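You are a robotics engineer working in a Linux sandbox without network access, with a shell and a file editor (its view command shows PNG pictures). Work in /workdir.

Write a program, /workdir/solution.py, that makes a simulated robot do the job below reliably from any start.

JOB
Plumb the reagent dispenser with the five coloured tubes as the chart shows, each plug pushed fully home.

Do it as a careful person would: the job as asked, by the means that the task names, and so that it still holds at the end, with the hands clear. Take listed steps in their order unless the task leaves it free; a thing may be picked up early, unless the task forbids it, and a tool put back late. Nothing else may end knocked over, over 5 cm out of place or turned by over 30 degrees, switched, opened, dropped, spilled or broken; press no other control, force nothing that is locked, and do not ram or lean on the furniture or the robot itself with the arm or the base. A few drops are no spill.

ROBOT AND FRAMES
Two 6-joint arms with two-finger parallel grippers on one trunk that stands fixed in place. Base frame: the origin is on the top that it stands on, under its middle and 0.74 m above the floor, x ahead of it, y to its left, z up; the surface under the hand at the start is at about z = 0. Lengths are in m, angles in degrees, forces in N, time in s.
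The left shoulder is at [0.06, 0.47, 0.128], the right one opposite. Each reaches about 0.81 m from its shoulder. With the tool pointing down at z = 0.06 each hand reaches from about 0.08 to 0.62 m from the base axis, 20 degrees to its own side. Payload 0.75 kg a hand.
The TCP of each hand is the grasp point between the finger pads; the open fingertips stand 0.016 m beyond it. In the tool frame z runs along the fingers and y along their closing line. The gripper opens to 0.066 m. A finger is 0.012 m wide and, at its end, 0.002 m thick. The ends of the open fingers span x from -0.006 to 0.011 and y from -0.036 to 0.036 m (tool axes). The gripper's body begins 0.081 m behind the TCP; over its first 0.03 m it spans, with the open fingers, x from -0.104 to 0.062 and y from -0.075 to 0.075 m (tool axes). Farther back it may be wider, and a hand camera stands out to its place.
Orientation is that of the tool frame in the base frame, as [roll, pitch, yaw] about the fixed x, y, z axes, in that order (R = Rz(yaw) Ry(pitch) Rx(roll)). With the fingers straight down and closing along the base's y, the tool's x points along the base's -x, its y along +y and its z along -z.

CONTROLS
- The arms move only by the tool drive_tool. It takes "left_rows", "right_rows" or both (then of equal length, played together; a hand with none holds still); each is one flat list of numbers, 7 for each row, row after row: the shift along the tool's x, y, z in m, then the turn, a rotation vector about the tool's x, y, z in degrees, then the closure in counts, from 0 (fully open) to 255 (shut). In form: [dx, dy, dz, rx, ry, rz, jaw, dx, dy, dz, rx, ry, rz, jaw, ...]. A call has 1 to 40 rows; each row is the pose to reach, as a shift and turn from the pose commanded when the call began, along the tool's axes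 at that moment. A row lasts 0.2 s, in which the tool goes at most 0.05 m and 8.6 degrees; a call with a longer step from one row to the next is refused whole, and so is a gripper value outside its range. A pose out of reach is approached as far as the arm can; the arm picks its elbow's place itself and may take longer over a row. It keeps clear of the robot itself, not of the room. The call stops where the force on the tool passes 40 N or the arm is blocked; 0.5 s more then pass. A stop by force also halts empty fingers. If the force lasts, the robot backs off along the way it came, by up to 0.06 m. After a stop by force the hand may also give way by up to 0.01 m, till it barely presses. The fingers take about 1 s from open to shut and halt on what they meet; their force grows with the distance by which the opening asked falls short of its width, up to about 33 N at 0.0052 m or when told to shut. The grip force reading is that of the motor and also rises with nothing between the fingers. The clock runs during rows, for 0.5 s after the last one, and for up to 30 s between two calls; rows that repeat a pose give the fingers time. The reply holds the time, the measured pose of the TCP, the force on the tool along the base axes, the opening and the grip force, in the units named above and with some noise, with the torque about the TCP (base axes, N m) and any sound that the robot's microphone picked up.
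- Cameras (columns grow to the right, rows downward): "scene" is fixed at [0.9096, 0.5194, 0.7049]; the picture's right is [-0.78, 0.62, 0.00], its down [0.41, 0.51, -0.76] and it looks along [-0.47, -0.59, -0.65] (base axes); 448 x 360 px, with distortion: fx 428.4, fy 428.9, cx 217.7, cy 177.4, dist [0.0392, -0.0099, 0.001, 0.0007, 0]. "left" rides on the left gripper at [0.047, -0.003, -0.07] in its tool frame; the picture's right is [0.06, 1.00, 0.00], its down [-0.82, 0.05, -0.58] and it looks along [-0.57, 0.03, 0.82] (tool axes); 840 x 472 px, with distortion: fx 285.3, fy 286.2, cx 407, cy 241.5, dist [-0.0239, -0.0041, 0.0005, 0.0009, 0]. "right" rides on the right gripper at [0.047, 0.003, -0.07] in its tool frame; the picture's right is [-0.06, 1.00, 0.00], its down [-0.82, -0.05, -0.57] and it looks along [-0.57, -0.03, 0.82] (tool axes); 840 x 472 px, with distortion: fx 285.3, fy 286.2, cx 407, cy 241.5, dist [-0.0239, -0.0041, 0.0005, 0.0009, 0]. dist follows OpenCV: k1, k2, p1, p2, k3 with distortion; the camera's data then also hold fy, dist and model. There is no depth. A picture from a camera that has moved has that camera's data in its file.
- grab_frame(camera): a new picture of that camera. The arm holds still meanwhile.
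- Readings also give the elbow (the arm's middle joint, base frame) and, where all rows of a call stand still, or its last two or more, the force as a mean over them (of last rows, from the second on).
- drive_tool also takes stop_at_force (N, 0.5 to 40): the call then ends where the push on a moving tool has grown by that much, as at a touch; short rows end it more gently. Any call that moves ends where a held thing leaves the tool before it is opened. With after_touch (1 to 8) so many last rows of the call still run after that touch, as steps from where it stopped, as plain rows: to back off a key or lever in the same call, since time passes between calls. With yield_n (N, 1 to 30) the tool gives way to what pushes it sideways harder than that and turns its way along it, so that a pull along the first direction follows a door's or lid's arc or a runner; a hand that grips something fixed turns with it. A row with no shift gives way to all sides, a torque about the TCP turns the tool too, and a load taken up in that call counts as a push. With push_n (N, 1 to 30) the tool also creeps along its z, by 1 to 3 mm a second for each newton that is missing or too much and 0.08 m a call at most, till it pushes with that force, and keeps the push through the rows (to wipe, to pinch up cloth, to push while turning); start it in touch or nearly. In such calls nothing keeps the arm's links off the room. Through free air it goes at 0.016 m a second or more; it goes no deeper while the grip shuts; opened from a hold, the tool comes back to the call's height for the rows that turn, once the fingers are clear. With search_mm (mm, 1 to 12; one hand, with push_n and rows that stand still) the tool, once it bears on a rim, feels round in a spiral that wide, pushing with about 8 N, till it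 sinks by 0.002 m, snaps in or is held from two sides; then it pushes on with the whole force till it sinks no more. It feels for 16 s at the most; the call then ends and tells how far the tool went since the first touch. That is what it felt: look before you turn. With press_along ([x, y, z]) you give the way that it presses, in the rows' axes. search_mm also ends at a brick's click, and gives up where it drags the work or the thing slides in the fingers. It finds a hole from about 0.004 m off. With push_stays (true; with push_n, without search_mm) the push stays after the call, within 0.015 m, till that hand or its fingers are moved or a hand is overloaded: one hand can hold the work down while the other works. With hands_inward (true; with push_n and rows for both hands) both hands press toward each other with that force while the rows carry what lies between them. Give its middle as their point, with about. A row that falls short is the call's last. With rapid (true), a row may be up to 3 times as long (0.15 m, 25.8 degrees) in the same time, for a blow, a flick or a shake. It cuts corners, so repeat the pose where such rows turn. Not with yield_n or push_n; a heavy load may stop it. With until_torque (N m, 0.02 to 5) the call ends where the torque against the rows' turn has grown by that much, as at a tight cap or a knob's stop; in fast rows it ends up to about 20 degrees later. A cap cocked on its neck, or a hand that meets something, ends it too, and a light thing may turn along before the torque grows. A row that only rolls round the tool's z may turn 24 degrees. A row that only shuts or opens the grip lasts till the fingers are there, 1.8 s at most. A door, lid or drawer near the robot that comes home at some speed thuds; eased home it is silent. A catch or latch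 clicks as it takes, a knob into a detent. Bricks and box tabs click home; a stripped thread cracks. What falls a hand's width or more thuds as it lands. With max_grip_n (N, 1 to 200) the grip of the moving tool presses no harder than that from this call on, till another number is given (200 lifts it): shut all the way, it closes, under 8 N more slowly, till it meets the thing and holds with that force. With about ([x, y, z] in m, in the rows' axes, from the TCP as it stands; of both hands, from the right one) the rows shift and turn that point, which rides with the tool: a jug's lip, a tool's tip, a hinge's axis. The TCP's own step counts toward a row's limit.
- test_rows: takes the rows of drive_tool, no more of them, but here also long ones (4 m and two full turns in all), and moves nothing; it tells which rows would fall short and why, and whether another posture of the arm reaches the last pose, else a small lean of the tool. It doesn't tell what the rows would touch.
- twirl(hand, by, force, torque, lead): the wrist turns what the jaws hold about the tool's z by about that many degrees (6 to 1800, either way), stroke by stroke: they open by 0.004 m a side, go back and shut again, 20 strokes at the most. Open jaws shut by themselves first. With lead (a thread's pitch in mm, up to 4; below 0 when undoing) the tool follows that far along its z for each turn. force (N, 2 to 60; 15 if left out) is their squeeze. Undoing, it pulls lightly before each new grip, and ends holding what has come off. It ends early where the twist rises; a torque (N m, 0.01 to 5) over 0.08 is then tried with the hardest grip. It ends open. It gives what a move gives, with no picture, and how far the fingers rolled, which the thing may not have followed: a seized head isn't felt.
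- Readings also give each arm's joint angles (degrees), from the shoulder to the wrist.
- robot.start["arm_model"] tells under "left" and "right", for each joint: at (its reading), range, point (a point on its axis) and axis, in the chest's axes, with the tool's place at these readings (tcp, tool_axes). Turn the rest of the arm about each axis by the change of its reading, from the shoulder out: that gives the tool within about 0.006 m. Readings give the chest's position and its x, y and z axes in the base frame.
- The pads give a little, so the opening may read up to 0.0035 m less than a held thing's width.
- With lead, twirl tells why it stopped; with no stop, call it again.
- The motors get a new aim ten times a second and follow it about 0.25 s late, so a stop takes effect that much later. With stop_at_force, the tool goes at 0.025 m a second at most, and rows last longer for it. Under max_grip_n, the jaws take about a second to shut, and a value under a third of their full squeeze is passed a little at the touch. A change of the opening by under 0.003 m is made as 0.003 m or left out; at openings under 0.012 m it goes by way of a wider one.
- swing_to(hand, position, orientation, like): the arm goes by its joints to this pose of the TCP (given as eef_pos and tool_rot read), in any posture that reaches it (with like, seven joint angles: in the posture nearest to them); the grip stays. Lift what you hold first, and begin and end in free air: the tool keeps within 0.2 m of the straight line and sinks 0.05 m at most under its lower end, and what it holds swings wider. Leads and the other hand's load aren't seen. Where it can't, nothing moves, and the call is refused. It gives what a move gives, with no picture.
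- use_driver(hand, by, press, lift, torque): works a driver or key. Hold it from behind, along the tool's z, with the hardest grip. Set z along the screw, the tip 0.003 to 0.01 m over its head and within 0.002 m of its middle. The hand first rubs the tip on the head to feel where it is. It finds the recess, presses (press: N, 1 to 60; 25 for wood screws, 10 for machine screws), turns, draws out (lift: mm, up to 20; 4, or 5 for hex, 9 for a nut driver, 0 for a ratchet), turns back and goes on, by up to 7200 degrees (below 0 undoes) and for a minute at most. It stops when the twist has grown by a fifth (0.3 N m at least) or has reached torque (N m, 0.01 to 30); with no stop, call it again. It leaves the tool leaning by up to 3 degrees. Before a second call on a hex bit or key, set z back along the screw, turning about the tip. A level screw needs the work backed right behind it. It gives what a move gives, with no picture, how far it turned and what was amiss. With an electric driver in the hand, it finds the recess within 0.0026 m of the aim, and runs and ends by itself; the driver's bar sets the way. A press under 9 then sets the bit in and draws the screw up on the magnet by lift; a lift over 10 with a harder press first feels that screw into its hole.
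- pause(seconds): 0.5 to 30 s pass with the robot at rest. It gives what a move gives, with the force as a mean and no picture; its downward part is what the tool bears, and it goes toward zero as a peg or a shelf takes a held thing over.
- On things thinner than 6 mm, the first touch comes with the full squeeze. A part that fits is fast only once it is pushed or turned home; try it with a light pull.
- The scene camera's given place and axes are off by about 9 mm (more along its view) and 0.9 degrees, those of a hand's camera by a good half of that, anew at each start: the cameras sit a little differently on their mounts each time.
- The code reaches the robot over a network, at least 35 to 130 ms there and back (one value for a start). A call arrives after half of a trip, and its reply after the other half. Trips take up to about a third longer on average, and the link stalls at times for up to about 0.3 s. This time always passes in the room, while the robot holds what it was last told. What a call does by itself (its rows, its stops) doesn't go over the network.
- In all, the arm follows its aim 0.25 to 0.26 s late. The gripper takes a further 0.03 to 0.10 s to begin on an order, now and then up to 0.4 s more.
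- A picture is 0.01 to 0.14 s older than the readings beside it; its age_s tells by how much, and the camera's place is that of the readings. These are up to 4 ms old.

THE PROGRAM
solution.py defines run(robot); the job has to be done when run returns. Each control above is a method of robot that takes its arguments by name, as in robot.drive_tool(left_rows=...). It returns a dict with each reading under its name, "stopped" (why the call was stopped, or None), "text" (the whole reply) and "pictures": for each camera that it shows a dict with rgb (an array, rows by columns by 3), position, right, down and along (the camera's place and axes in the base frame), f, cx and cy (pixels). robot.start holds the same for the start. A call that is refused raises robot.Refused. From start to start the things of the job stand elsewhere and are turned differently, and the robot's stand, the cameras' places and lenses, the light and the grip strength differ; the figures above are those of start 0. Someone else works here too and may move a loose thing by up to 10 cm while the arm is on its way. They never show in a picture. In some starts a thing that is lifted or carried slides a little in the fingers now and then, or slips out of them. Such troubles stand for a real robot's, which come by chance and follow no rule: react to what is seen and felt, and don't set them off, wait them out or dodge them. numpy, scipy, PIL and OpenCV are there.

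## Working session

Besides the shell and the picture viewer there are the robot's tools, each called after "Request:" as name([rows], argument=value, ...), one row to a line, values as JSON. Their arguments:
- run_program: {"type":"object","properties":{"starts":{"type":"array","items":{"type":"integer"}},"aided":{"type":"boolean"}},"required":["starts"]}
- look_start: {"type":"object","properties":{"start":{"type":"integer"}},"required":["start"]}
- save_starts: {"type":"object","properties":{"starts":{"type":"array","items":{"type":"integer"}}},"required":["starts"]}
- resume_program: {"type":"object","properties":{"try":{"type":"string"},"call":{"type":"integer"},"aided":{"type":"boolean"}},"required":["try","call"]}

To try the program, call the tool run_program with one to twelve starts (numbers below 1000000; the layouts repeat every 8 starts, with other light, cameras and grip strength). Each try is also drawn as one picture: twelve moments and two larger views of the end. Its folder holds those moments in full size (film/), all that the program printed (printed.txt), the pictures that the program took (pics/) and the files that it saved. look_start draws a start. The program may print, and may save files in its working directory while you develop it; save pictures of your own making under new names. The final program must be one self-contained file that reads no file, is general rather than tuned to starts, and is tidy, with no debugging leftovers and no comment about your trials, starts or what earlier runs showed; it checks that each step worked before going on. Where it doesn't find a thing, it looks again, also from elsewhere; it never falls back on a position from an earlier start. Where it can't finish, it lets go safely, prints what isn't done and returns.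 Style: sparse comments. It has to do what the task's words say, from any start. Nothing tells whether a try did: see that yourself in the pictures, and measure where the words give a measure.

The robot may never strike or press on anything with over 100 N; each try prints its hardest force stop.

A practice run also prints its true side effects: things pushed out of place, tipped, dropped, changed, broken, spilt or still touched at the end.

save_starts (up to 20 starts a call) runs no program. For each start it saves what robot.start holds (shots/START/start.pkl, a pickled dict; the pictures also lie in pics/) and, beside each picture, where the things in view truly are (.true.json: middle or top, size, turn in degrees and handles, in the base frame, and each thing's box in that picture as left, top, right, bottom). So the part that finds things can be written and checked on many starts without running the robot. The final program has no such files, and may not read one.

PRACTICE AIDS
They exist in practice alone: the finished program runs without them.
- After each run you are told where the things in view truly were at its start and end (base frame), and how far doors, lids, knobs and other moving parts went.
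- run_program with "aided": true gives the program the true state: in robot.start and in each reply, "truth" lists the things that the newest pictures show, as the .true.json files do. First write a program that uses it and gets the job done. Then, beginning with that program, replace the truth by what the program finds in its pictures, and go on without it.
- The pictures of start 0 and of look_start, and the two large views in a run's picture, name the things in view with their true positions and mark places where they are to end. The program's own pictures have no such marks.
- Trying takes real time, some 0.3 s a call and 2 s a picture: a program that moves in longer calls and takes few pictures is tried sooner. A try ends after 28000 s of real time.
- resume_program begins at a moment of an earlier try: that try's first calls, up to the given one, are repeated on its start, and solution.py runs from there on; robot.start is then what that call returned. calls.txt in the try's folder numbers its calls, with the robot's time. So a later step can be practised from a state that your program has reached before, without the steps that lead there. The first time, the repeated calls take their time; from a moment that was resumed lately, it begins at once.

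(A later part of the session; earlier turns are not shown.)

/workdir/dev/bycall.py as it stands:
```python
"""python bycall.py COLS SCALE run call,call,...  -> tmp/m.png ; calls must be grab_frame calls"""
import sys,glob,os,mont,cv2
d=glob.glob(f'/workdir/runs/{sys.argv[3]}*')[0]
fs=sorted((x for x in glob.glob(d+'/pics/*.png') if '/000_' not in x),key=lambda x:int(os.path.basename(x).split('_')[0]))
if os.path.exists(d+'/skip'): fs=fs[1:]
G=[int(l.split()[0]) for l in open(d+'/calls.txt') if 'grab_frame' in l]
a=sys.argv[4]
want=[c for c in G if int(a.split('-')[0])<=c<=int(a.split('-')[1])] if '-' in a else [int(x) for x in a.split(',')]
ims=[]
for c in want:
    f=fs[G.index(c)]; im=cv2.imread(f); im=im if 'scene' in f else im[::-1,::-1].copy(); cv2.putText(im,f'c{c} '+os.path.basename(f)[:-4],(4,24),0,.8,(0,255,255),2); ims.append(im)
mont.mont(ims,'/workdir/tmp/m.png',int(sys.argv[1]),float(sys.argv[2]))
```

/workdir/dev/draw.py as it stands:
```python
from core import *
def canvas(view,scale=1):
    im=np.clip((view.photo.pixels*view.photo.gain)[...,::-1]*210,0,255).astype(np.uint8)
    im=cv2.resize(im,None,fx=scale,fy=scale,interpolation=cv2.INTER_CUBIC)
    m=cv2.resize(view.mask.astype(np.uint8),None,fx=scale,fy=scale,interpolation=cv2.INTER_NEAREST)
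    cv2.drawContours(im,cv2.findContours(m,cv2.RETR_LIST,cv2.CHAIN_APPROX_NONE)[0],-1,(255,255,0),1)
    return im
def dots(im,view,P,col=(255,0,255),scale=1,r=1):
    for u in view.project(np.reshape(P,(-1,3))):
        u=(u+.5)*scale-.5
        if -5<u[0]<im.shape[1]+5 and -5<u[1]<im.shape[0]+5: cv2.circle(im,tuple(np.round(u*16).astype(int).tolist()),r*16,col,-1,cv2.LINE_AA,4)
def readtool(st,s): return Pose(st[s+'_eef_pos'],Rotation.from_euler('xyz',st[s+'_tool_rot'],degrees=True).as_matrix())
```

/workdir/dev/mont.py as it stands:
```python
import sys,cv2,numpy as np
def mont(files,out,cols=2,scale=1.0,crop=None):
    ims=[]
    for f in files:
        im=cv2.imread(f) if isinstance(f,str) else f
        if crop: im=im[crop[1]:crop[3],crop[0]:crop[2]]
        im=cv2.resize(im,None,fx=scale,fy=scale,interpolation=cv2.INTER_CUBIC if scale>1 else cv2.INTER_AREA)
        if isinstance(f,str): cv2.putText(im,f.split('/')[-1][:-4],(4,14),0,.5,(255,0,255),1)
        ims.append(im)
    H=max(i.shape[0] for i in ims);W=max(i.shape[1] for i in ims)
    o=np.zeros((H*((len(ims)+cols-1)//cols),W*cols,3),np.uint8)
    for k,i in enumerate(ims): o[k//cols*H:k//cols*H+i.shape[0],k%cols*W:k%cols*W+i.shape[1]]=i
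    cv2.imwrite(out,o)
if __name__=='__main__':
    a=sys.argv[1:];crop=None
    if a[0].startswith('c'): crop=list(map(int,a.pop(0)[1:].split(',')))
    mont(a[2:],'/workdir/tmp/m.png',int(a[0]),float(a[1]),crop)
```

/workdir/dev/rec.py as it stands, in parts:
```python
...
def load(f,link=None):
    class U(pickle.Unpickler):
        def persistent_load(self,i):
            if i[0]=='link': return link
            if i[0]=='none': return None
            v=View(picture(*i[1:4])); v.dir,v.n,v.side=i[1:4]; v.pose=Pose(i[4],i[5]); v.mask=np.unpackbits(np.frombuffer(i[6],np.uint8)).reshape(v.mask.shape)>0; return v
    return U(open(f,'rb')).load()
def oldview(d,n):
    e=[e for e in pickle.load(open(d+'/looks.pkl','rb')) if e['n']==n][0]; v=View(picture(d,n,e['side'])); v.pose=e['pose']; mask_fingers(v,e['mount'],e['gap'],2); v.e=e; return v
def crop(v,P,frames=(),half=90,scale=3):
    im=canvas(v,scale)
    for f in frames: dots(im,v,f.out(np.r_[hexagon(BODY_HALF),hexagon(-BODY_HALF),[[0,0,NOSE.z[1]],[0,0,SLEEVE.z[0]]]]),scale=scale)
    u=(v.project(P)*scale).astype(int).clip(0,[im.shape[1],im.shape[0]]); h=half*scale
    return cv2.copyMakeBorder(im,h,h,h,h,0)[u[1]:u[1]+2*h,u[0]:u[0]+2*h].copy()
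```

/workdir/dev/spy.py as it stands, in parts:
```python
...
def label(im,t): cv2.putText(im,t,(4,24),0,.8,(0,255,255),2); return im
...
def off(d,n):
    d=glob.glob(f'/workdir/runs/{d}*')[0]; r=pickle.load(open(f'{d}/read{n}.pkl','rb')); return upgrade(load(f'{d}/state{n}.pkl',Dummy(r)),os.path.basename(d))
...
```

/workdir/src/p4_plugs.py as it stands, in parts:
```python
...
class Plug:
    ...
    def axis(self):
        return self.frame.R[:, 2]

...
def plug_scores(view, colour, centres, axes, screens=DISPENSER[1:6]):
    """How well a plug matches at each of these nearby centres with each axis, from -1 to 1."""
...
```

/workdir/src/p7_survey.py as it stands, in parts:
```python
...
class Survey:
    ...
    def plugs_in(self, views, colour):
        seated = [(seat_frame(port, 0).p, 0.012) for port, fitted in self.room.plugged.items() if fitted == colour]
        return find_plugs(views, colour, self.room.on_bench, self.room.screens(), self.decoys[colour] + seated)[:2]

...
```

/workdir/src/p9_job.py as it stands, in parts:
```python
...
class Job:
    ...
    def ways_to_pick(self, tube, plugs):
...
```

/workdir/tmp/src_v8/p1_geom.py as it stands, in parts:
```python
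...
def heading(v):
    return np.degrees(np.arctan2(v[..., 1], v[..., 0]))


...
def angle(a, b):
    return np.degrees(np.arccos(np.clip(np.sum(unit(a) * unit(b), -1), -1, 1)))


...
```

```bash
cd /workdir && cat src/p7_survey.py
```

```text
# ---------------------------------------------------------------- getting to know the bench

CLEARLY_HOME, HOME, PROUD = 0.0006, 0.001, 0.0015


class Survey:
    """Finds the dispenser, the chart and the tubes, and calibrates the arms on the way."""

    def __init__(self, link, room):
        self.link, self.room, self.views, self.decoys = link, room, [], {}

    @staticmethod
    def parked(arm):
        return arm.nominal.solve(Pose((0.36, 0.44 if arm.side == "left" else -0.44, 0.26), ry(170)))

    def park(self, arm):
        if np.abs(self.parked(arm) - arm.q).max() > 5:
            self.room.go({arm: self.parked(arm)}, drags=(0.0005, 0.0015, 1.0))

    def view(self, arm, postures):
        """A picture from the first of the postures that the arm can get to, or None."""
        for q in postures[:4]:
            with contextlib.suppress(Trouble):
                self.room.go({arm: q}, drags=(0.0005,))
                arm.grip(FULL_GAP)
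                return arm.look()
        return None

    def make_way(self, arm):
        """Parks the other arm, if it can."""
        with contextlib.suppress(Trouble):
            self.park(self.room.other(arm))

    @staticmethod
    def new_postures(arm, postures, eyes=None):
        """The postures, first those that are far from these eyes, or else from the arm's earlier sightings."""
        if eyes is None:
            novelty = cdist(postures, [q for q, _, _ in arm.sightings]).min(1) / 60
        else:
            novelty = cdist((arm.chain.tool(postures) @ arm.mount).p, eyes + [9 * UP]).min(1) / 0.15
        return postures[np.argsort(-np.minimum(novelty, 1), kind="stable")]

    def first_sight(self, arm):
        """Looks for the dispenser, first where the arm believes it to be."""
        side = 0.08 if arm.side == "left" else -0.12
        elsewhere = [self.room.base.out((x, y + side, 0.06)) for y in (0, -side) for x in (0.25, 0.4, 0.12)]
        for target in [np.array([0, side, 0.06]), np.array([0.02, 0, 0.06])] + elsewhere:
            postures = self.room.viewpoints(arm, target, (0.27, 0.34), (60, 90), count=3000)
            view = self.view(arm, postures[np.abs(arm.chain.tool(postures).R[:, 1, 1]) > 0.85])
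            if view is None:
                continue
            base = arm.chain.shoulder @ arm.nominal.shoulder.inverse()
            frame, score = find_dispenser(view.at(base.inverse() @ view.pose))
            if score > 12:
                arm.stand_in(frame)
                view.pose = arm.tool @ arm.mount
                if arm.sight(view):
                    return
                arm.stand_in(base.inverse())
        raise Trouble("the dispenser was not found")

    def calibrate(self, arm):
        self.first_sight(arm)
        side = 1 if arm.side == "left" else -1
        for x, y in itertools.islice(itertools.cycle(((0, 0), (0.03, 0.15), (0.08, 0.04), (0.08, 0.14))), 10):
            target = np.array([x, side * y - 0.03, 0.12 if side * y < -0.06 and x < 0.05 else 0.065])
            view = self.view(arm, self.new_postures(arm, self.room.viewpoints(arm, target, (0.24, 0.32), (60, 90))))
            if view is not None and arm.sight(view):
                self.views.append(view)
            if len(arm.sightings) >= 5:
                return
        raise Trouble("the dispenser could not be seen well enough")

    def study_chart(self, arm, scene):
        """Finds the chart and returns what it says."""
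        views = list(self.views)
        frame, score = find_chart(views + [scene], Pose((-0.25, 0.05, 0)), 0.25)
        for attempt in range(8):
            target = frame.out(on_chart([self.room.random.uniform(-0.1, 0.1) if attempt else -0.03], [0.17]))[0]
            if score < 12 and attempt % 2:
                target = np.array([-0.25, self.room.random.uniform(-0.15, 0.2), 0.15])
            if attempt in (3, 6):
                arm = self.room.other(arm)
                self.make_way(arm)
            far = 0.12 - target[0]
            postures = self.room.viewpoints(arm, target, (far, far + 0.15), (10, 60), (130, 230), 6000)
            view = self.view(arm, self.new_postures(arm, postures, [view.pose.p for view in views[len(self.views):]]))
            if view is None:
                continue
            views.append(view)
            frame, score = find_chart(views, Pose((-0.25, 0.05, 0)), 0.25)
            wanted = read_chart(views, frame)
            if wanted:
                self.room.chart = [part.placed(frame) for part in CHART]
                for colour, swatch in zip(COLOURS, frame.out(on_chart([KEY_ACROSS] * len(KEY_UP), KEY_UP))):
                    caps = [mouth(port) - 0.013 * UP for port in wanted[colour] if port.startswith("bottle")]
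                    self.decoys[colour] = [(swatch, 0.025)] + [(cap, CAP_RADIUS) for cap in caps]
                return wanted
        raise Trouble("the chart could not be read")

    def begin(self):
        """Returns the two ports of each colour."""
        left, right = self.room.arms
        frame, _ = find_dispenser(View(self.link.robot.start["pictures"]["scene"]))
        for arm in self.room.arms:
            arm.stand_in(frame)
        for arm in self.room.arms:
            self.park(arm)
        scene = self.link.picture("scene")
        frame, _ = find_dispenser(scene)
        for arm in self.room.arms:
            arm.stand_in(frame)
        self.calibrate(left)
        self.park(left)
        right.stand_in(self.room.base.inverse())
        self.calibrate(right)
        return self.study_chart(right, scene.at(self.room.base @ scene.pose))

    def find_tubes(self):
        """Returns the plugs of each colour, and the pairs of colours of which the first had better be taken before the second."""
        g = grid(x=np.arange(0.08, 0.23, 0.03), y=np.arange(-0.42, 0.37, 0.03))
        views = self.views + list(self.cover(lambda: np.c_[g["x"], g["y"], 0 * g["x"]], self.views, (55, 90), 0.07))
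        plugs, self.views = {colour: self.plugs_in(views, colour) for colour in COLOURS}, []
        votes = collections.Counter(pair for view in views for pair, count in crossings(view, self.room.screens()).items() if count >= 5)
        outermost = {colour: max([0] + [plug.frame.p[0] for plug in found]) for colour, found in plugs.items()}
        return plugs, [(a, b) for a, b in votes if votes[a, b] > 1 and (votes[b, a] < 2 or outermost[a] > outermost[b])]

    def plugs_in(self, views, colour):
        seated = [(seat_frame(port, 0).p, 0.012) for port, fitted in self.room.plugged.items() if fitted == colour]
        return find_plugs(views, colour, self.room.on_bench, self.room.screens(), self.decoys[colour] + seated)[:2]

    def look_at(self, target, earlier):
        """A picture of the target by the nearer arm, from elsewhere than the earlier views; None if there's no way."""
        for arm in sorted(self.room.arms, key=lambda a: norm(a.chain.shoulder.p - target)):
            self.make_way(arm)
            postures = self.room.viewpoints(arm, target, (0.22, 0.32), (50, 90), count=2500)
            view = self.view(arm, self.new_postures(arm, postures, [view.pose.p for view in earlier]))
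            if view is not None:
                return view
        return None

    def search(self, colour, guess):
        """Looks over the bench, first around the guess; yields the loose plugs of the colour as the pictures come."""
        spots = [np.array([x, y, 0.01]) for x in (0.14, -0.06) for y in (-0.33, -0.11, 0.11, 0.33)]
        views = []
        for target in [guess, guess] + sorted(spots, key=lambda spot: norm(spot - guess)):
            view = self.look_at(target, views)
            if view is not None:
                views = self.views = views[-2:] + [view]
                if len(views) > 1:
                    yield self.plugs_in(views, colour)

    def litter(self, places):
        """The share of the table around each place that was covered with tubes at the last search."""
        g = grid(x=np.arange(-30, 31, 2), y=np.arange(-30, 31, 2), z=(3,))
        points = places[:, None] * [1, 1, 0] + 0.001 * np.c_[g["x"], g["y"], g["z"]]
        shares = [np.zeros(len(places))]
        for view in self.views:
            uv = view.project(points)
            shares.append(np.mean(view.shows(uv) & np.any([sample(view.layer(colour), uv) > 0.5 for colour in COLOURS], 0), 1))
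        return np.max(shares, 0)

    def best_view(self, targets, distances, steepness, gain, least):
        """A picture of one of the targets for which `gain` is greatest; None if that stays under `least`."""
        options = []
        for arm, target in itertools.product(self.room.arms, targets):
            postures = self.room.viewpoints(arm, target, distances, steepness, count=4000)
            other = self.room.other(arm)
            effort = np.abs(other.q - self.parked(other)).max() / 1000
            options += [(gain(arm.outlook(q)) / (1 + effort + np.abs(q - arm.q).max() / 1000), arm, q) for q in postures[::len(postures) // 40 + 1]]
        for _, arm, q in sorted((option for option in options if option[0] > least), key=lambda option: -option[0])[:4]:
            self.make_way(arm)
            view = self.view(arm, [q])
            if view is not None:
                return view
        return None

    def cover(self, spots, earlier, steepness, least):
        """Yields pictures that, with the earlier ones, show from several sides the places that `spots` gives."""
        views, screens = list(earlier), self.room.screens()
        for _ in range(8):
            points = spots()
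            points = points[self.room.random.permutation(len(points))[:300]]
            if len(points) < 30:
                return
            sights = [(in_sight(view, points, screens), unit(points - view.pose.p)) for view in views]
            need = 0.55 ** sum((seen for seen, _ in sights), np.zeros(len(points)))

            def gain(view):
                rays = unit(points - view.pose.p)
                fresh = np.min([need] + [need * np.where(seen, norm(np.cross(rays, old)) / 0.6, 1) for seen, old in sights], 0)
                return np.mean(fresh * in_sight(view, points, [RACK]))

            view = self.best_view([np.average(points, 0, need), *points[np.argsort(-need)[:2]]], (0.24, 0.36), steepness, gain, least)
            if view is None:
                return
            views.append(view)
            yield view

    def trace(self):
        """Looks at the fitted tubes, to learn where they run."""
        thicket = self.room.thicket
        for view in self.cover(lambda: np.vstack([np.zeros((0, 3)), *thicket.cells.values()]), [], (20, 90), 0.14):
            thicket.carve(view, self.room.screens())

    def gauge(self):
        """How high each plug stands in its port, seen from close by and low down; None for those that can't be seen so."""
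        readings, eyes, screens = {port: [] for port in self.room.plugged}, collections.defaultdict(list), self.room.screens()

        def worth(view, port):
            middle = seat_frame(port, 0).p
            toward = view.pose.p - middle
            front = middle + 0.012 * unit(toward * [1, 1, 0]) + np.array([[-0.008], [0.008]]) * UP
            new = all(angle(toward, eye - middle) > 20 for eye in eyes[port])
            plain = self.room.thicket.distance(np.linspace(middle + 0.035 * unit(toward), view.pose.p, 15)).min() > 0.003
            return new * in_sight(view, front, screens, 0.2).all() * (angle(toward, UP) > 58) * (1.3 - 2 * norm(toward) - 0.6 * (not plain))

        tries = collections.Counter()
        while pending := [port for port, heights in readings.items() if tries[port] < 4 and len(heights) < 3 and not 0 < len(heights) == sum(h < CLEARLY_HOME for h in heights)]:
            tries[pending[0]] += 1
            view = self.best_view([seat_frame(pending[0], 0).p], (0.12, 0.19), (0, 30),
                                  lambda outlook: worth(outlook, pending[0]) and sum(worth(outlook, port) for port in pending), 0.1)
            for port in [port for port in pending if view is not None and worth(view, port)]:
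                eyes[port].append(view.pose.p)
                height = standing_height(view.at(sight_port(view, port, self.room.plugged, []).frame), port, self.room.plugged[port])
                readings[port].append(np.inf if height is None else height)
        return {port: np.median(heights) if heights else None for port, heights in readings.items()}
```

```bash
cd /workdir/dev && cat spy.py | head -120; python bycall.py 3 0.6 055_start72 569-580
```

```text
from rec import *
import re
VERB=[1]
def truth(job,col):
    return [((np.array(t['centre'])-Rec.F).round(3).tolist(),t['yaw'],t['tilt']) for t in job.link.readings.get('truth',[]) if t['name']==col+' plug']
def true_lean(arm):
    T=[t for t in truth(Rec.job,arm.held.colour) if norm(t[0]-arm.tool.out(PAD))<.03]
    if not T: return ''
    leans=np.arange(-180,180,1.); err=np.abs(angle(ry(leans)[...,2]@arm.tool.R.T,-UP)-T[0][2])
    return '/'.join(f'{leans[i]:.0f}' for i in range(360) if err[i]<=err[i-1] and err[i]<err[(i+1)%360])
def P_(*a,**k): print(*a,**k,file=Rec.log,flush=True)
def spy():
    Rec.ims=[]; Rec.log=open('log.txt','w'); Rec.presses=[]
    if hasattr(Job,'_spied'): return
    Job._spied=1
    f0=core.follow_plug; i0=Job.inspect; s0=Job.spot_hanging; l0=Job.locate; p0=core.sight_port; h0=core.standing_height; pr0=Arm.press; a0=Job.advance
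    def follow_plug(plug,view):
        r=f0(plug,view)
        if r is None: Rec.ims.append(label(crop(view,plug.frame.p,[plug.frame],100,2),f'lost {view.n}')); return r
        P_(' follow',view.n,(plug.frame.step_to(r.frame)*D6).round(1),'tilt',round(angle(r.axis,-UP))); return r
    ra0=core.fit_held
    def fit_held(*a): f=ra0(*a); Rec.shares.append(f'{Plug(0,f.frame).lean:.0f}/{f.match:.2f}'); return f
    core.fit_held=fit_held; Rec.shares=[]
    sc0=Planner.schedule
    def schedule(self,wanted,plugs,stacked): r=sc0(self,wanted,plugs,stacked); P_('stacked',stacked,[(c,{a.side[0]:p for a,p in ps.items()}) for c,ps in r]); return r
    Planner.schedule=schedule
    def inspect(arm):
        Rec.shares=[]; h=arm.held.frame; v=i0(arm); g=arm.grasp; P_(' held',arm.side[0],v.n,'gap',arm.gap,'pad',(g.out(PAD)*1e3).round(1),'lean',angle(g.R[:,2],UP).round(1),'chg',round(norm(h.p-arm.held.frame.p)*1e3,1),angle(h.R[:,2],arm.held.axis).round(1),*Rec.shares,'T',true_lean(arm))
        return v
    def spot(self,tube,c,place,near):
        p,cord=s0(self,tube,c,place,near); o=self.room.other(c); H=o.tool@o.held.frame; port=tube.ports[c]; w=self.planner.grasps_for(c,p,port,tube.partner(port),cord=cord,near=near)
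        P_(' hanging want',place.round(3),'at',p.frame.p.round(3),'held',o.side[0],H.p.round(3),H.R[:,2].round(2),'tilt',round(angle(p.axis,-UP)),'cost',w and round(w[0][0],1),'lean',w and round(angle(w[0][2].R[:,2],UP)),'clear',w and round(self.room.free(c,c.chain.solve(w[0][1]@w[0][2]),[cord],gap=.036)*1e3))
        return p,cord
    def sight_port(view,port,plugged,screens):
        f=p0(view,port,plugged,screens); Rec.last=(view,f,screens,plugged); return f
    def locate(self,arm,port):
        fix=l0(self,arm,port); v,f,sc,pl=Rec.last; P=fix@arm.tool@arm.held.frame; tip=P.out(NOSE.z[1]*UP)-mouth(port); d=level(heading(f.frame.R[:,2]))
        P_(' port',port,'hd',round(heading(P.R[:,2]-fix.R@arm.tool.R[:,2])),'fix',(v.pose.step_to(f.frame)*D6).round(1),f.found,round(f.share,2),'tip',(np.array([tip@d,tip@np.cross(UP,d),tip[2]])*1e3).round(1),'tilt',angle(P.R[:,2],-UP).round(1))
        w=v.at(f.frame); im=canvas(w,3)
        for g in dispenser_edges(w.pose.p,pl,[s.placed(fix) for s in sc]): dots(im,w,g.points,(0,255,0),3)
        for g in plug_edges(P.into(w.pose.p),arm.held.colour,True): dots(im,w,P.out(g.points),(255,0,255),3)
        u=(w.project(mouth(port)+.008*UP)*3).astype(int).clip(0,[2500,1400]); Rec.ims.append(label(cv2.copyMakeBorder(im,300,300,300,300,0)[u[1]+100:u[1]+500,u[0]+100:u[0]+500][::-1,::-1].copy(),f'{port} {v.n}'))
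        return fix
    def standing_height(view,port,colour):
        r=h0(view,port,colour); s=seat_frame(port,0).p; tr=[round((t[0][2]-s[2])*1e3,1) for t in truth(Rec.job,colour) if norm(t[0]-s)<.012]
        P_(' home',port,view.n,r and round(r*1e3,1),'true',[float(x) for x in tr],f'd{norm(s-view.pose.p)*100:.0f} e{90-angle(view.pose.p-s,UP):.0f}'); Rec.homes.append(r and round(r*1e3,1))
        if r is None or r>.0015: Rec.ims.append(label(crop(view,mouth(port),[seat_frame(port,0)],100,2)[::-1,::-1].copy(),f'home {view.n}'))
        return r
    def press(self,pose,force):
        n=len(self.link.heard); pr0(self,pose,force); P=self.tool@self.held.frame; port=min(PORTS,key=lambda p:abs(PORTS[p][0]-P.p[1])); P_(f' [{force}N',round((P.p[2]-seat_frame(port,0).p[2])*1e3,1),self.link.heard[n+7:]+']',end='')
        if force==1: Rec.presses.append(port)
    def advance(self,tube,stuck):
        check(self); P_(f'\n## call {Rec.calls} t={self.link.readings["time"]:.0f} cpu={time.process_time()-Rec.t0:.0f}',tube.colour,'seated',self.seated(tube),'held',[a.side[0] for a in self.holders()],'unsure',list(self.unsure),'STUCK'*stuck)
        try: a0(self,tube,stuck)
        except Trouble as e:
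            P_('\n TROUBLE',Rec.calls,e,truth(self,tube.colour),[l.split(', in ')[-1] for l in traceback.format_exc().splitlines() if 'src/p' in l]); print(f'@{Rec.calls}',end=' '); Rec.troubles+=1
            if Rec.troubles>=Rec.most: Rec.cap=0
            raise
    t0=Survey.trace; g0=Survey.gauge; go0=core.follow
    def trace(self):
        n=Rec.pics; c=time.process_time(); t0(self); P_('\n traced',list(range(n+1,Rec.pics+1)),{k:len(v) for k,v in self.room.thicket.cells.items()},'cpu',round(time.process_time()-c))
        Rec.orthos.append(ortho(self.room.thicket.cells)); mont.mont(Rec.orthos[-6:],'o.png',3,.7)
    def gauge(self):
        n=Rec.pics; r=g0(self); P_('\n gauged',Rec.pics-n,{k:v and round(float(v)*1e3,1) for k,v in r.items()}); print('gauge',Rec.pics-n,[v and round(float(v)*1e3,1) for v in r.values()]); return r
    def follow(arms,path,pace=.035):
        room=Rec.job.room; p=dense(np.concatenate([[[a.q for a in arms]],path]),3.)
        for k,a in enumerate(arms):
            b=room.brush(a,p[:,k],0); d=np.sum(b*norm(np.gradient(room.spheres(a,p[:,k])[0],axis=0)))
            if d>1e-4: P_(f' <drag {a.side[0]} c{Rec.calls} {d*1e6:.0f} deepest {b.max()*1e3:.0f}>',end='')
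        r=go0(arms,path,pace); lag=max(norm(a.tool.p-a.chain.tool(path[-1,k]).p) for k,a in enumerate(arms))
        if lag>.008: P_(f' <LAG c{Rec.calls} {lag*1e3:.0f}>',end=''); r and print(f'<LAG c{Rec.calls} {lag*1e3:.0f}>',end=' ')
        if any(a.aim is None for a in arms): P_(f' <OFF c{Rec.calls}',*[(a.q-path[-1,k]).round(1) for k,a in enumerate(arms)],'>',end='')
        return r
    ld0=Job.let_go
    def let_go(arm):
        if arm.held: P=arm.tool@arm.held.frame; P.p[2]<.06 and P_(' laid',arm.side[0],P.p.round(3),round(heading(P.R[:,2])),'dip',round(angle(P.R[:,2],UP)-90))
        ld0(arm)
    Job.let_go=staticmethod(let_go)
    sv0=Job.still_view
    def still_view(self,arm,view,colour):
        n=Rec.pics; v=sv0(self,arm,view,colour); Rec.pics-n>1 and P_(f' <swinging {Rec.pics-n}>',end=''); return v
    Job.still_view=still_view
    d0=core.drive
    def drive(arms,aims):
        try: d0(arms,aims)
        except Trouble as e: P_(f' <DRIVE c{Rec.calls} {e}>',end=''); print(f'<c{Rec.calls} {e}>',end=' '); raise
    core.drive=drive
    j0=Job.__init__
    def init(self,robot): j0(self,robot); Rec.job=self
    Job.__init__=init
    Survey.trace=trace; Survey.gauge=gauge; core.follow=follow; Rec.orthos=[]
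    Rec.homes=[]
    core.standing_height=standing_height; Arm.press=press; Job.advance=advance
    core.follow_plug=follow_plug; Job.inspect=staticmethod(inspect); Job.spot_hanging=spot; Job.locate=locate; core.sight_port=sight_port
def label(im,t): cv2.putText(im,t,(4,24),0,.8,(0,255,255),2); return im
def frame_of(shot): return np.array([.125,.05,0]) if shot%8 in(1,6,7) else np.array([.375,0,0])
def resume(robot,d,n):
    shot=int(d.split('start')[1]); patch(robot,f'/workdir/runs/{d}/start.pkl',n); spy(); link=Link(robot); job=load(f'/workdir/runs/{d}/state{n}.pkl',link); Rec.F=frame_of(shot); Rec.job=job; return upgrade(job,d)
def fresh(robot):
    pickle.dump(dict(robot.start),open('start.pkl','wb')); patch(robot); spy(); Rec.F=frame_of(int(os.getcwd().split('start')[1]))
def finish(cols=6,s=.6):
    if Rec.ims: mont.mont(Rec.ims[-30:],'m.png',cols,s)
    import collections; import resource; print('MB',resource.getrusage(resource.RUSAGE_SELF).ru_maxrss//1000,'calls',Rec.calls,'cpu',round(time.process_time()-Rec.t0),'pecks',list(collections.Counter(Rec.presses).values()),'homes',[float(h) if h is not None else h for h in Rec.homes])
class Dummy:
    def __init__(s,r): s.readings=r; s.heard=''; s.tugged=False
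def off(d,n):
    d=glob.glob(f'/workdir/runs/{d}*')[0]; r=pickle.load(open(f'{d}/read{n}.pkl','rb')); return upgrade(load(f'{d}/state{n}.pkl',Dummy(r)),os.path.basename(d))
def check(job):
    fv=[a.finger_views for a in job.arms]; job.room.thicket.field=None
    for a in job.arms: a.finger_views=[None]*4
    save(job); pickle.dump({k:v for k,v in job.link.readings.items() if k!='pictures'},open(f'read{Rec.calls}.pkl','wb'))
    for a,f in zip(job.arms,fv): a.finger_views=f
def brief(r,a):
    s=a.side; return f"t={r['time']} stop={r['stopped']} F={r[s+'_wrist_force']} w={r[s+'_width']} "+' '.join(l for l in r['text'].split('\n') if not l.startswith(('left','right','chest','time')))

def upgrade(job,d):
    if not hasattr(job.room,'thicket'):
        job.room.thicket=Thicket(); L=pickle.load(open(f'/workdir/runs/{d}/looks.pkl','rb'))
        for a in job.arms: a.wide_view=oldview(f'/workdir/runs/{d}',[e['n'] for e in L if e['side']==a.side and e['gap']>.06][0])
        for t in job.tubes: t.between_tails=t.length-.07
```

View /workdir/tmp/m.png

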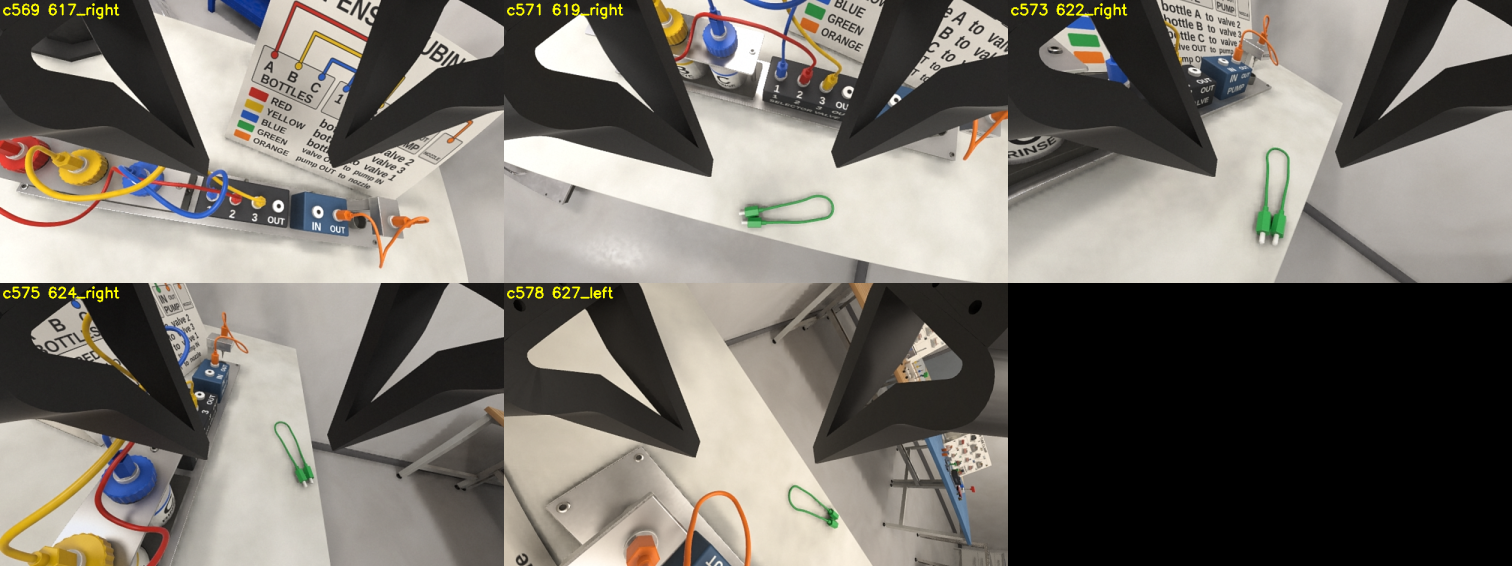

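```bash
cd /workdir/dev && sed -n 120,160p spy.py; cat rec.py; grep -n "green" ../runs/055_start72/log.txt | cut -c1-260 | tail -22; sed -n '/## call 569/,$p' ../runs/055_start72/log.txt | cut -c1-220 | head -40
```

```text
        for t in job.tubes: t.between_tails=t.length-.07
    for t in job.tubes: t.regrips=getattr(t,"regrips",0); t.way_back=getattr(t,"way_back",[])
    if not hasattr(job.survey,'decoys'): job.survey.decoys={t.colour:[(job.survey.swatches[COLOURS.index(t.colour)],.025)]+[(mouth(p)-.013*UP,CAP_RADIUS) for p in t.ports.values() if p.startswith('bottle')] for t in job.tubes}
    return job
BGR={'red':(0,0,255),'yellow':(0,200,220),'blue':(255,60,0),'green':(0,160,0),'orange':(0,120,255)}
def ortho(clouds,arms=()):
    im=np.full((2*340,760,3),255,np.uint8)
    def px(p,k): return (int(400+p[1]*1000),int(170+p[0]*1000)) if k==0 else (int(400+p[1]*1000),int(670-p[2]*1000))
    for k in (0,1):
        for b in (PLATE,VALVE,PUMP,RACK,NOZZLE_HEAD): cv2.rectangle(im,px(b.lo,k),px(b.hi,k),(160,160,160),1)
        for port in PORTS: cv2.circle(im,px(mouth(port),k),8,(100,100,100),1)
        for c,P in clouds.items():
            for p in P: cv2.circle(im,px(p,k),2,BGR[c],-1)
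        for C,R in arms:
            for p,r in zip(C,R): cv2.circle(im,px(p,k),int(r*1000),(200,0,200),1)
    return im
"""dev harness: logs looks, saves state at checkpoints"""
from draw import *
import mont,os,traceback,core
D6=np.array([1e3,1e3,1e3,57.3,57.3,57.3])
class Rec:
    cap=1200; troubles=0; most=9; calls=0; looks=[]; t0=time.process_time()
def patch(robot,shot=None,calls=0):
    Rec.calls=calls; Rec.looks=[]; Rec.pics=0
    if shot is not None:
        if robot.start.get('pictures'): open('skip','w')
        z=pickle.load(open(shot,'rb')); pickle.dump(z,open('start.pkl','wb')); robot.start['pictures']=z['pictures']; robot.start['arm_model']=z['arm_model']
    if hasattr(Link,'_call'): return
    Link._call=Link.call; Arm._look=Arm.look
    def call(self,name,**k):
        if Rec.calls>=Rec.cap: raise RuntimeError('cap')
        Rec.calls+=1; Rec.pics+=name=='grab_frame'; return self._call(name,**k)
    def look(self):
        v=self._look(); v.n=Rec.pics; v.side=self.side
        Rec.looks.append(dict(n=Rec.pics,call=Rec.calls,side=self.side,pose=v.pose,mount=self.mount,gap=self.gap,q=self.q,truth=self.link.readings.get('truth'))); pickle.dump(Rec.looks,open('looks.pkl','wb')); return v
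    Link.call=call; Arm.look=look
class P(pickle.Pickler):
    def persistent_id(self,o):
        if isinstance(o,Link): return ('link',)
        if isinstance(o,View): return ('view',getattr(o,'dir',os.getcwd()),getattr(o,'n',None),getattr(o,'side',None),o.pose.p.tolist(),o.pose.R.tolist(),np.packbits(o.mask).tobytes()) if hasattr(o,'n') else ('none',)
def save(obj,name=None): P(open(name or f'state{Rec.calls}.pkl','wb')).dump(obj)
def picture(d,n,side):
    fs=sorted((x for x in glob.glob(d+'/pics/*.png') if '/000_' not in x),key=lambda x:int(os.path.basename(x).split('_')[0]))
    if os.path.exists(d+'/skip'): fs=fs[1:]
    f=fs[n-1][:-4]; assert f.endswith(side),(f,side); j=json.load(open(f+'.json')); j=j.get('camera',j); j['rgb']=cv2.imread(f+'.png')[...,::-1]; return j
def load(f,link=None):
    class U(pickle.Unpickler):
        def persistent_load(self,i):
            if i[0]=='link': return link
            if i[0]=='none': return None
            v=View(picture(*i[1:4])); v.dir,v.n,v.side=i[1:4]; v.pose=Pose(i[4],i[5]); v.mask=np.unpackbits(np.frombuffer(i[6],np.uint8)).reshape(v.mask.shape)>0; return v
    return U(open(f,'rb')).load()
def oldview(d,n):
    e=[e for e in pickle.load(open(d+'/looks.pkl','rb')) if e['n']==n][0]; v=View(picture(d,n,e['side'])); v.pose=e['pose']; mask_fingers(v,e['mount'],e['gap'],2); v.e=e; return v
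def crop(v,P,frames=(),half=90,scale=3):
    im=canvas(v,scale)
    for f in frames: dots(im,v,f.out(np.r_[hexagon(BODY_HALF),hexagon(-BODY_HALF),[[0,0,NOSE.z[1]],[0,0,SLEEVE.z[0]]]]),scale=scale)
    u=(v.project(P)*scale).astype(int).clip(0,[im.shape[1],im.shape[0]]); h=half*scale
    return cv2.copyMakeBorder(im,h,h,h,h,0)[u[1]:u[1]+2*h,u[0]:u[0]+2*h].copy()
1:stacked [('orange', 'red')] [('orange', {'l': 'nozzle', 'r': 'pump OUT'}), ('blue', {'l': 'valve 1', 'r': 'bottle C'}), ('red', {'l': 'valve 2', 'r': 'bottle A'}), ('yellow', {'l': 'valve 3', 'r': 'bottle B'}), ('green', {'l': 'valve OUT', 'r': 'pump IN'})]
132:## call 569 t=843 cpu=132 green seated [] held [] unsure [] 
138:## call 589 t=874 cpu=135 green seated [] held [] unsure [] 
143:## call 612 t=920 cpu=142 green seated [] held [] unsure [] STUCK
148:## call 639 t=965 cpu=148 green seated [] held [] unsure [] 
154:## call 668 t=1011 cpu=155 green seated [] held [] unsure [] 
158:## call 694 t=1056 cpu=160 green seated [] held [] unsure [] STUCK
162:## call 720 t=1105 cpu=165 green seated [] held [] unsure [] 
167:## call 743 t=1149 cpu=168 green seated [] held [] unsure [] 
171:## call 769 t=1186 cpu=173 green seated [] held [] unsure [] STUCK
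175:## call 795 t=1222 cpu=177 green seated [] held [] unsure [] 
## call 569 t=843 cpu=132 green seated [] held [] unsure [] 
 follow 138 [-1.  -1.   0.9  0.9 -0.4 -1.3] tilt 90
 follow 139 [ 0.2 -0.1 -0.  -0.3  0.  -1.7] tilt 90
 <drag r c585 631 deepest 13> <LAG c586 11> <drag r c586 328 deepest 13> <LAG c587 11>
 TROUBLE 588 the fingers did not close on the plug [([0.246, -0.042, 0.007], -71.0, 90), ([0.228, -0.047, 0.007], 172.0, 90)] ['advance', 'pick', 'close_in', 'grab']

## call 589 t=874 cpu=135 green seated [] held [] unsure [] 
 <drag r c589 162 deepest 10> follow 147 [ -7.    1.8  -3.3 -16.    7.1 -36.6] tilt 90

 TROUBLE 612 the plug is no longer where it was [([0.246, -0.042, 0.007], -87.0, 90), ([0.228, -0.047, 0.007], -2.0, 90)] ['advance', 'pick', 'close_in']

## call 612 t=920 cpu=142 green seated [] held [] unsure [] STUCK
 follow 157 [ -5.9   2.1   0.6   0.5  -0.5 -21.5] tilt 90

 TROUBLE 639 the plug is no longer where it was [([0.246, -0.042, 0.007], -87.0, 90), ([0.228, -0.047, 0.007], -2.0, 90)] ['advance', 'pick', 'close_in']

## call 639 t=965 cpu=148 green seated [] held [] unsure [] 
 <drag r c659 128 deepest 10> follow 165 [  4.9  -7.8  -0.9 -21.6  -8.4  -5.4] tilt 71
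 <drag r c662 869 deepest 14> follow 166 [-1.9 -0.1  0.   4.7  0.5  0.7] tilt 70
 <drag r c664 1221 deepest 24> <LAG c665 9> <drag r c665 521 deepest 24> <LAG c666 8>
 TROUBLE 667 the fingers did not close on the plug [([0.247, -0.034, 0.007], -28.0, 90), ([0.224, -0.046, 0.007], -159.0, 90)] ['advance', 'pick', 'close_in', 'grab']

## call 668 t=1011 cpu=155 green seated [] held [] unsure [] 
 <drag r c668 474 deepest 20> <LAG c669 8>
 TROUBLE 694 no loose plug within reach [([0.246, -0.034, 0.007], -50.0, 90), ([0.226, -0.049, 0.007], 20.0, 90)] ['advance', 'pick']

## call 694 t=1056 cpu=160 green seated [] held [] unsure [] STUCK

 TROUBLE 720 no loose plug within reach [([0.246, -0.034, 0.007], -50.0, 90), ([0.226, -0.049, 0.007], 20.0, 90)] ['advance', 'pick']

## call 720 t=1105 cpu=165 green seated [] held [] unsure [] 
 follow 194 [ -9.2   1.5   0.4   0.6  -1.2 -13.3] tilt 90

 TROUBLE 743 the plug is no longer where it was [([0.246, -0.034, 0.007], -50.0, 90), ([0.226, -0.049, 0.007], 20.0, 90)] ['advance', 'pick', 'close_in']

## call 743 t=1149 cpu=168 green seated [] held [] unsure [] 

 TROUBLE 769 no loose plug within reach [([0.246, -0.034, 0.007], -50.0, 90), ([0.226, -0.049, 0.007], 20.0, 90)] ['advance', 'pick']

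## call 769 t=1186 cpu=173 green seated [] held [] unsure [] STUCK
```

```bash
cd /workdir/dev && cat > k24.py <<'E'
"""touching plugs"""
import sys
from spy import *
d='/workdir/runs/055_start72'
job=off('055_start72',569); L=pickle.load(open(d+'/looks.pkl','rb'))
L=[e for e in L if e['call']>569 and e['gap']>.06]
V=[oldview(d,e['n']) for e in L]
ims=[]; S=job.survey
for k in range(1,min(len(V),int(sys.argv[1]))):
    vs=V[max(k-2,0):k+1]; T0=time.process_time(); pl=S.plugs_in(vs,'green')
    tr=[np.array(t['centre'])-[.375,0,0] for e in L[max(k-2,0):k+1] for t in e['truth'] if t['name']=='green plug']
    print([v.n for v in vs],L[k]['call'],[(p.frame.p.round(3).tolist(),round(heading(p.axis)),round(angle(p.axis,UP)),[round(float(x),2) for x in [plug_scores(v,'green',p.frame.p[None],p.axis[None])[0,0] for v in vs]]) for p in pl],f'cpu{time.process_time()-T0:.1f}',end='')
    if pl:
        w=job.ways_to_pick(job.tubes[-1],pl); print(' ways',[(round(x[0],1),x[1].side[0]) for x in w[:2]],end='')
    print()
    ims.append(label(crop(vs[-1],np.array([.237,-.044,.007]),[p.frame for p in pl],50,4),str(vs[-1].n)))
mont.mont(ims,'/workdir/tmp/m.png',6,.6)
E
python k24.py 25; grep -n "^def fit_frame" -A48 ../src/p3_vision.py
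```

```text
222:def fit_frame(views, outline, frame, pivot, prior, reaches, start=None):
223-    """Moves `frame` till its outline lies on the pictures' edges.
224-
225-    `prior` is the information on a shift and a turn about `pivot` from `frame`; the search begins at `start`.
226-    """
227-    first = Pose(pivot).inverse() @ frame
228-    x = np.zeros(6) if start is None else Pose(pivot).step_to(start @ first.inverse())
229-    for reach in reaches:
230-        now = Pose(pivot).nudged(x) @ first
231-        rates, offsets, weights = [np.zeros((0, 6))], [np.zeros(0)], [np.zeros(0)]
232-        for view in views:
233-            for group in merged(outline(now.into(view.pose.p))):
234-                points, normals, offset, weight = group.placed(now).measure(view, reach)
235-                rates.append(view.pixel_rates(points, normals, pivot + x[:3]))
236-                offsets.append(offset)
237-                weights.append(weight)
238-        rates, offsets, weights = np.vstack(rates), np.concatenate(offsets), np.concatenate(weights)
239-        step = np.zeros(6)
240-        for scale in (reach, reach / 2, reach / 3, reach / 3):
241-            w = weights / (1 + ((offsets - rates @ step) / scale) ** 2) ** 2
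242-            info = rates.T * w @ rates
243-            step = np.linalg.solve(info + prior, rates.T * w @ offsets - prior @ x)
244-        x = np.r_[x[:3] + step[:3], turn_vector(turn(step[3:]) @ turn(x[3:]))]
245-    misses, count = np.abs(offsets - rates @ step), max(len(offsets), 1)
246-    found = int(np.sum((weights > 0.1) & (misses < 1.0)))
247-    return Fit(Pose(pivot).nudged(x) @ first, info, found, found / count, np.sum((weights / 0.4).clip(0, 1) * np.exp(-2 * misses ** 2)) / count)
248-
249-
250-def spread(metres, degrees):
251-    return np.diag(np.r_[np.broadcast_to(metres, 3), np.radians(np.broadcast_to(degrees, 3))] ** -2.0)
252-
253-
254-def dispenser_marks():
255-    """Surface points of the dispenser by what they look like."""
256-    marks = {colour: circle(np.r_[cap.xy, cap.z[1]], 0.016, 10)[0] for colour, cap in zip(("red", "yellow", "blue"), CAPS)}
257-    marks["collar"] = np.vstack([circle((0, y, z), 0.0065, 4)[0] for y, z in PORTS.values()])
258-    for name, block in (("dark", VALVE), ("pump", PUMP)):
259-        g = grid(x=(-0.023, -0.015), y=np.linspace(block.lo[1] + 0.006, block.hi[1] - 0.006, 6))
260-        top = np.c_[g["x"], g["y"], np.full(len(g["x"]), block.hi[2])]
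261-        ys = np.array([y for y, _ in PORTS.values() if block.lo[1] < y < block.hi[1]])
262-        between = [(0, y, block.hi[2]) for y in np.r_[ys - 0.016, ys + 0.016]]
263-        front = [(block.hi[0], y, 0.012) for y in g["y"][:6]]
264-        marks[name] = np.vstack([top, between, front])
265-    return marks
266-
267-
268-@functools.lru_cache(240)
269-def mark_map(photo, name, blur):
270-    """By how many percent each pixel speaks for a mark of this kind within about `blur` pixels."""Traceback (most recent call last):
  File "/workdir/dev/k24.py", line 12, in <module>
    print([v.n for v in vs],L[k]['call'],[(p.frame.p.round(3).tolist(),round(heading(p.axis)),round(angle(p.axis,UP)),[round(float(x),2) for x in [plug_scores(v,'green',p.frame.p[None],p.axis[None])[0,0] for v in vs]]) for p in pl],f'cpu{time.process_time()-T0:.1f}',end='')
           ^^^
AttributeError: 'View' object has no attribute 'n'
```

View /workdir/tmp/m.png

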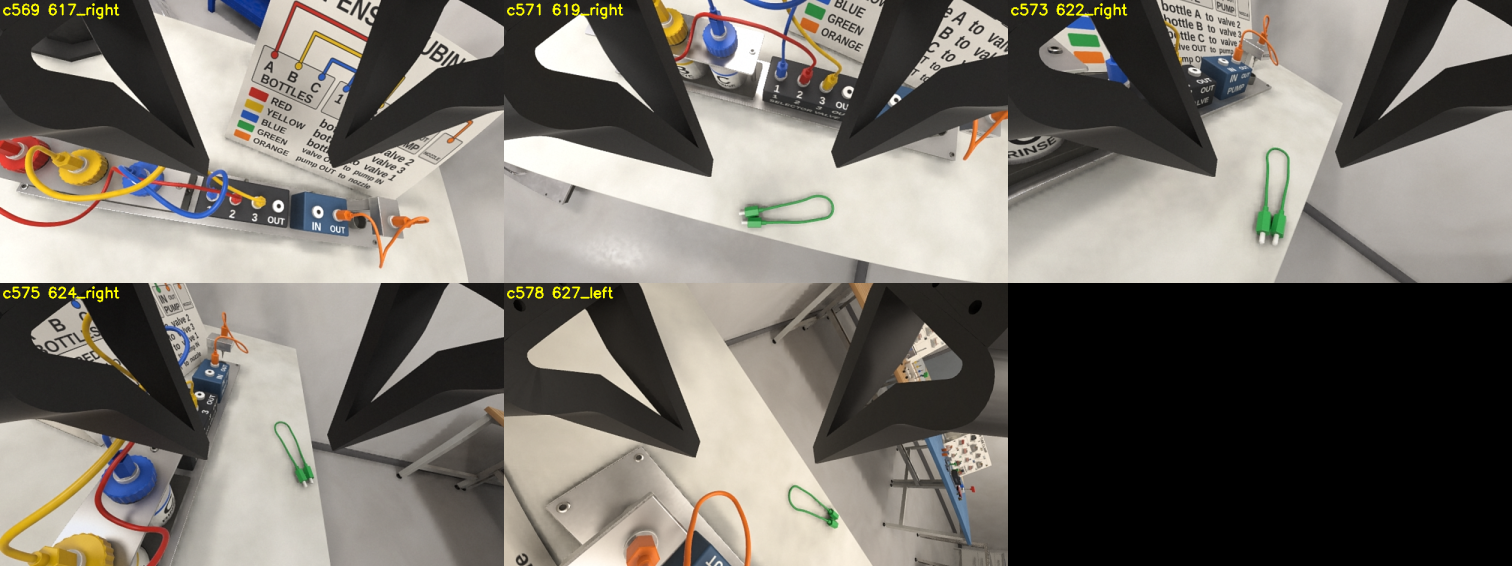

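```bash
cd /workdir/dev && sed -i 's/v.e=e; return v/v.e=e; v.n=n; return v/' rec.py && python k24.py 25
```

```text
[134, 135] 573 [([0.218, -0.06, 0.006], -68, 91, [0.52, 0.69]), ([0.233, -0.052, 0.007], -78, 90, [0.55, 0.64])] cpu0.4 ways []
[134, 135, 136] 575 [([0.218, -0.06, 0.007], -66, 90, [0.52, 0.68, 0.56]), ([0.233, -0.051, 0.007], -74, 89, [0.53, 0.65, 0.53])] cpu1.2 ways []
[135, 136, 137] 578 [([0.234, -0.052, 0.008], -75, 91, [0.62, 0.6, 0.56]), ([0.223, -0.061, 0.006], -150, 89, [0.54, 0.54, 0.53])] cpu0.8 ways [(np.float64(18.8), 'r'), (np.float64(18.9), 'r')]
[136, 137, 140] 592 [([0.235, -0.051, 0.008], -78, 90, [0.59, 0.57, 0.28]), ([0.225, -0.061, 0.009], -141, 91, [0.44, 0.54, 0.22])] cpu0.5 ways [(np.float64(18.4), 'r'), (np.float64(19.1), 'r')]
[137, 140, 141] 594 [([0.243, -0.045, 0.006], 17, 90, [0.25, 0.54, 0.51]), ([0.228, -0.046, 0.007], -61, 90, [-0.05, 0.64, 0.68])] cpu1.0 ways [(np.float64(13.2), 'r'), (np.float64(15.4), 'r')]
[140, 141, 142] 596 [([0.246, -0.041, 0.008], -70, 88, [0.63, 0.7, 0.55]), ([0.228, -0.046, 0.008], -61, 90, [0.65, 0.67, 0.57])] cpu0.9 ways []
[141, 142, 143] 599 [([0.247, -0.041, 0.007], -65, 90, [0.65, 0.58, 0.48]), ([0.229, -0.046, 0.007], -56, 90, [0.64, 0.57, 0.53])] cpu0.9 ways []
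[142, 143, 144] 602 [([0.249, -0.041, 0.007], -70, 90, [0.55, 0.62, 0.55]), ([0.23, -0.047, 0.007], -58, 91, [0.57, 0.6, 0.49])] cpu0.5 ways []
[143, 144, 145] 604 [([0.249, -0.041, 0.007], -68, 90, [0.63, 0.56, 0.54]), ([0.231, -0.047, 0.007], -63, 92, [0.61, 0.5, 0.44])] cpu1.3 ways []
[144, 145, 146] 607 [([0.249, -0.041, 0.007], -62, 91, [0.58, 0.55, 0.5]), ([0.232, -0.042, 0.01], -164, 96, [0.43, 0.26, 0.45])] cpu1.1 ways [(np.float64(24.9), 'r'), (np.float64(25.9), 'r')]
[145, 146, 148] 615 [([0.248, -0.04, 0.007], -69, 91, [0.52, 0.48, 0.66]), ([0.229, -0.046, 0.007], -59, 91, [0.45, 0.44, 0.67])] cpu0.4 ways []
[146, 148, 149] 617 [([0.229, -0.046, 0.008], -58, 92, [0.44, 0.66, 0.66]), ([0.247, -0.04, 0.008], -67, 93, [0.46, 0.66, 0.69])] cpu1.0 ways []
[148, 149, 150] 619 [([0.247, -0.04, 0.008], -66, 93, [0.66, 0.68, 0.55]), ([0.228, -0.047, 0.008], -61, 90, [0.67, 0.67, 0.56])] cpu0.9 ways []
[149, 150, 151] 622 [([0.247, -0.04, 0.008], -66, 91, [0.68, 0.55, 0.59]), ([0.228, -0.046, 0.008], -58, 92, [0.67, 0.56, 0.57])] cpu0.6 ways []
[150, 151, 152] 625 [([0.23, -0.047, 0.007], -60, 93, [0.57, 0.58, 0.0]), ([0.248, -0.041, 0.007], -71, 91, [0.59, 0.58, 0.0])] cpu0.2 ways []
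[151, 152, 153] 627 [([0.248, -0.041, 0.007], -71, 92, [0.56, 0.0, 0.48]), ([0.229, -0.046, 0.007], -64, 93, [0.57, 0.0, 0.43])] cpu0.4 ways []
[152, 153, 154] 630 [] cpu0.1
[153, 154, 155] 632 [] cpu0.1
[154, 155, 156] 635 [([0.248, -0.046, 0.006], 36, 91, [0.0, 0.0, 0.57])] cpu0.2 ways [(np.float64(12.3), 'r'), (np.float64(12.6), 'r')]
[155, 156, 158] 642 [([0.243, -0.045, 0.007], 27, 86, [0.0, 0.42, 0.55]), ([0.228, -0.045, 0.007], -60, 88, [0.0, 0.11, 0.72])] cpu0.7 ways [(np.float64(11.8), 'r'), (np.float64(14.0), 'r')]
[156, 158, 159] 644 [([0.246, -0.04, 0.007], -70, 89, [0.17, 0.73, 0.65]), ([0.228, -0.046, 0.007], -61, 88, [0.12, 0.72, 0.59])] cpu1.0 ways []
[158, 159, 160] 646 [([0.228, -0.046, 0.007], -61, 88, [0.73, 0.59, 0.53]), ([0.246, -0.04, 0.007], -70, 89, [0.74, 0.65, 0.3])] cpu0.7 ways []
[159, 160, 161] 649 [([0.229, -0.046, 0.007], -59, 90, [0.58, 0.54, 0.56]), ([0.247, -0.039, 0.008], -66, 88, [0.59, 0.26, 0.56])] cpu0.4 ways []
[160, 161, 162] 652 [([0.23, -0.046, 0.008], -57, 91, [0.52, 0.6, 0.49]), ([0.249, -0.041, 0.008], -69, 92, [0.32, 0.63, 0.57])] cpu0.7 ways []
```

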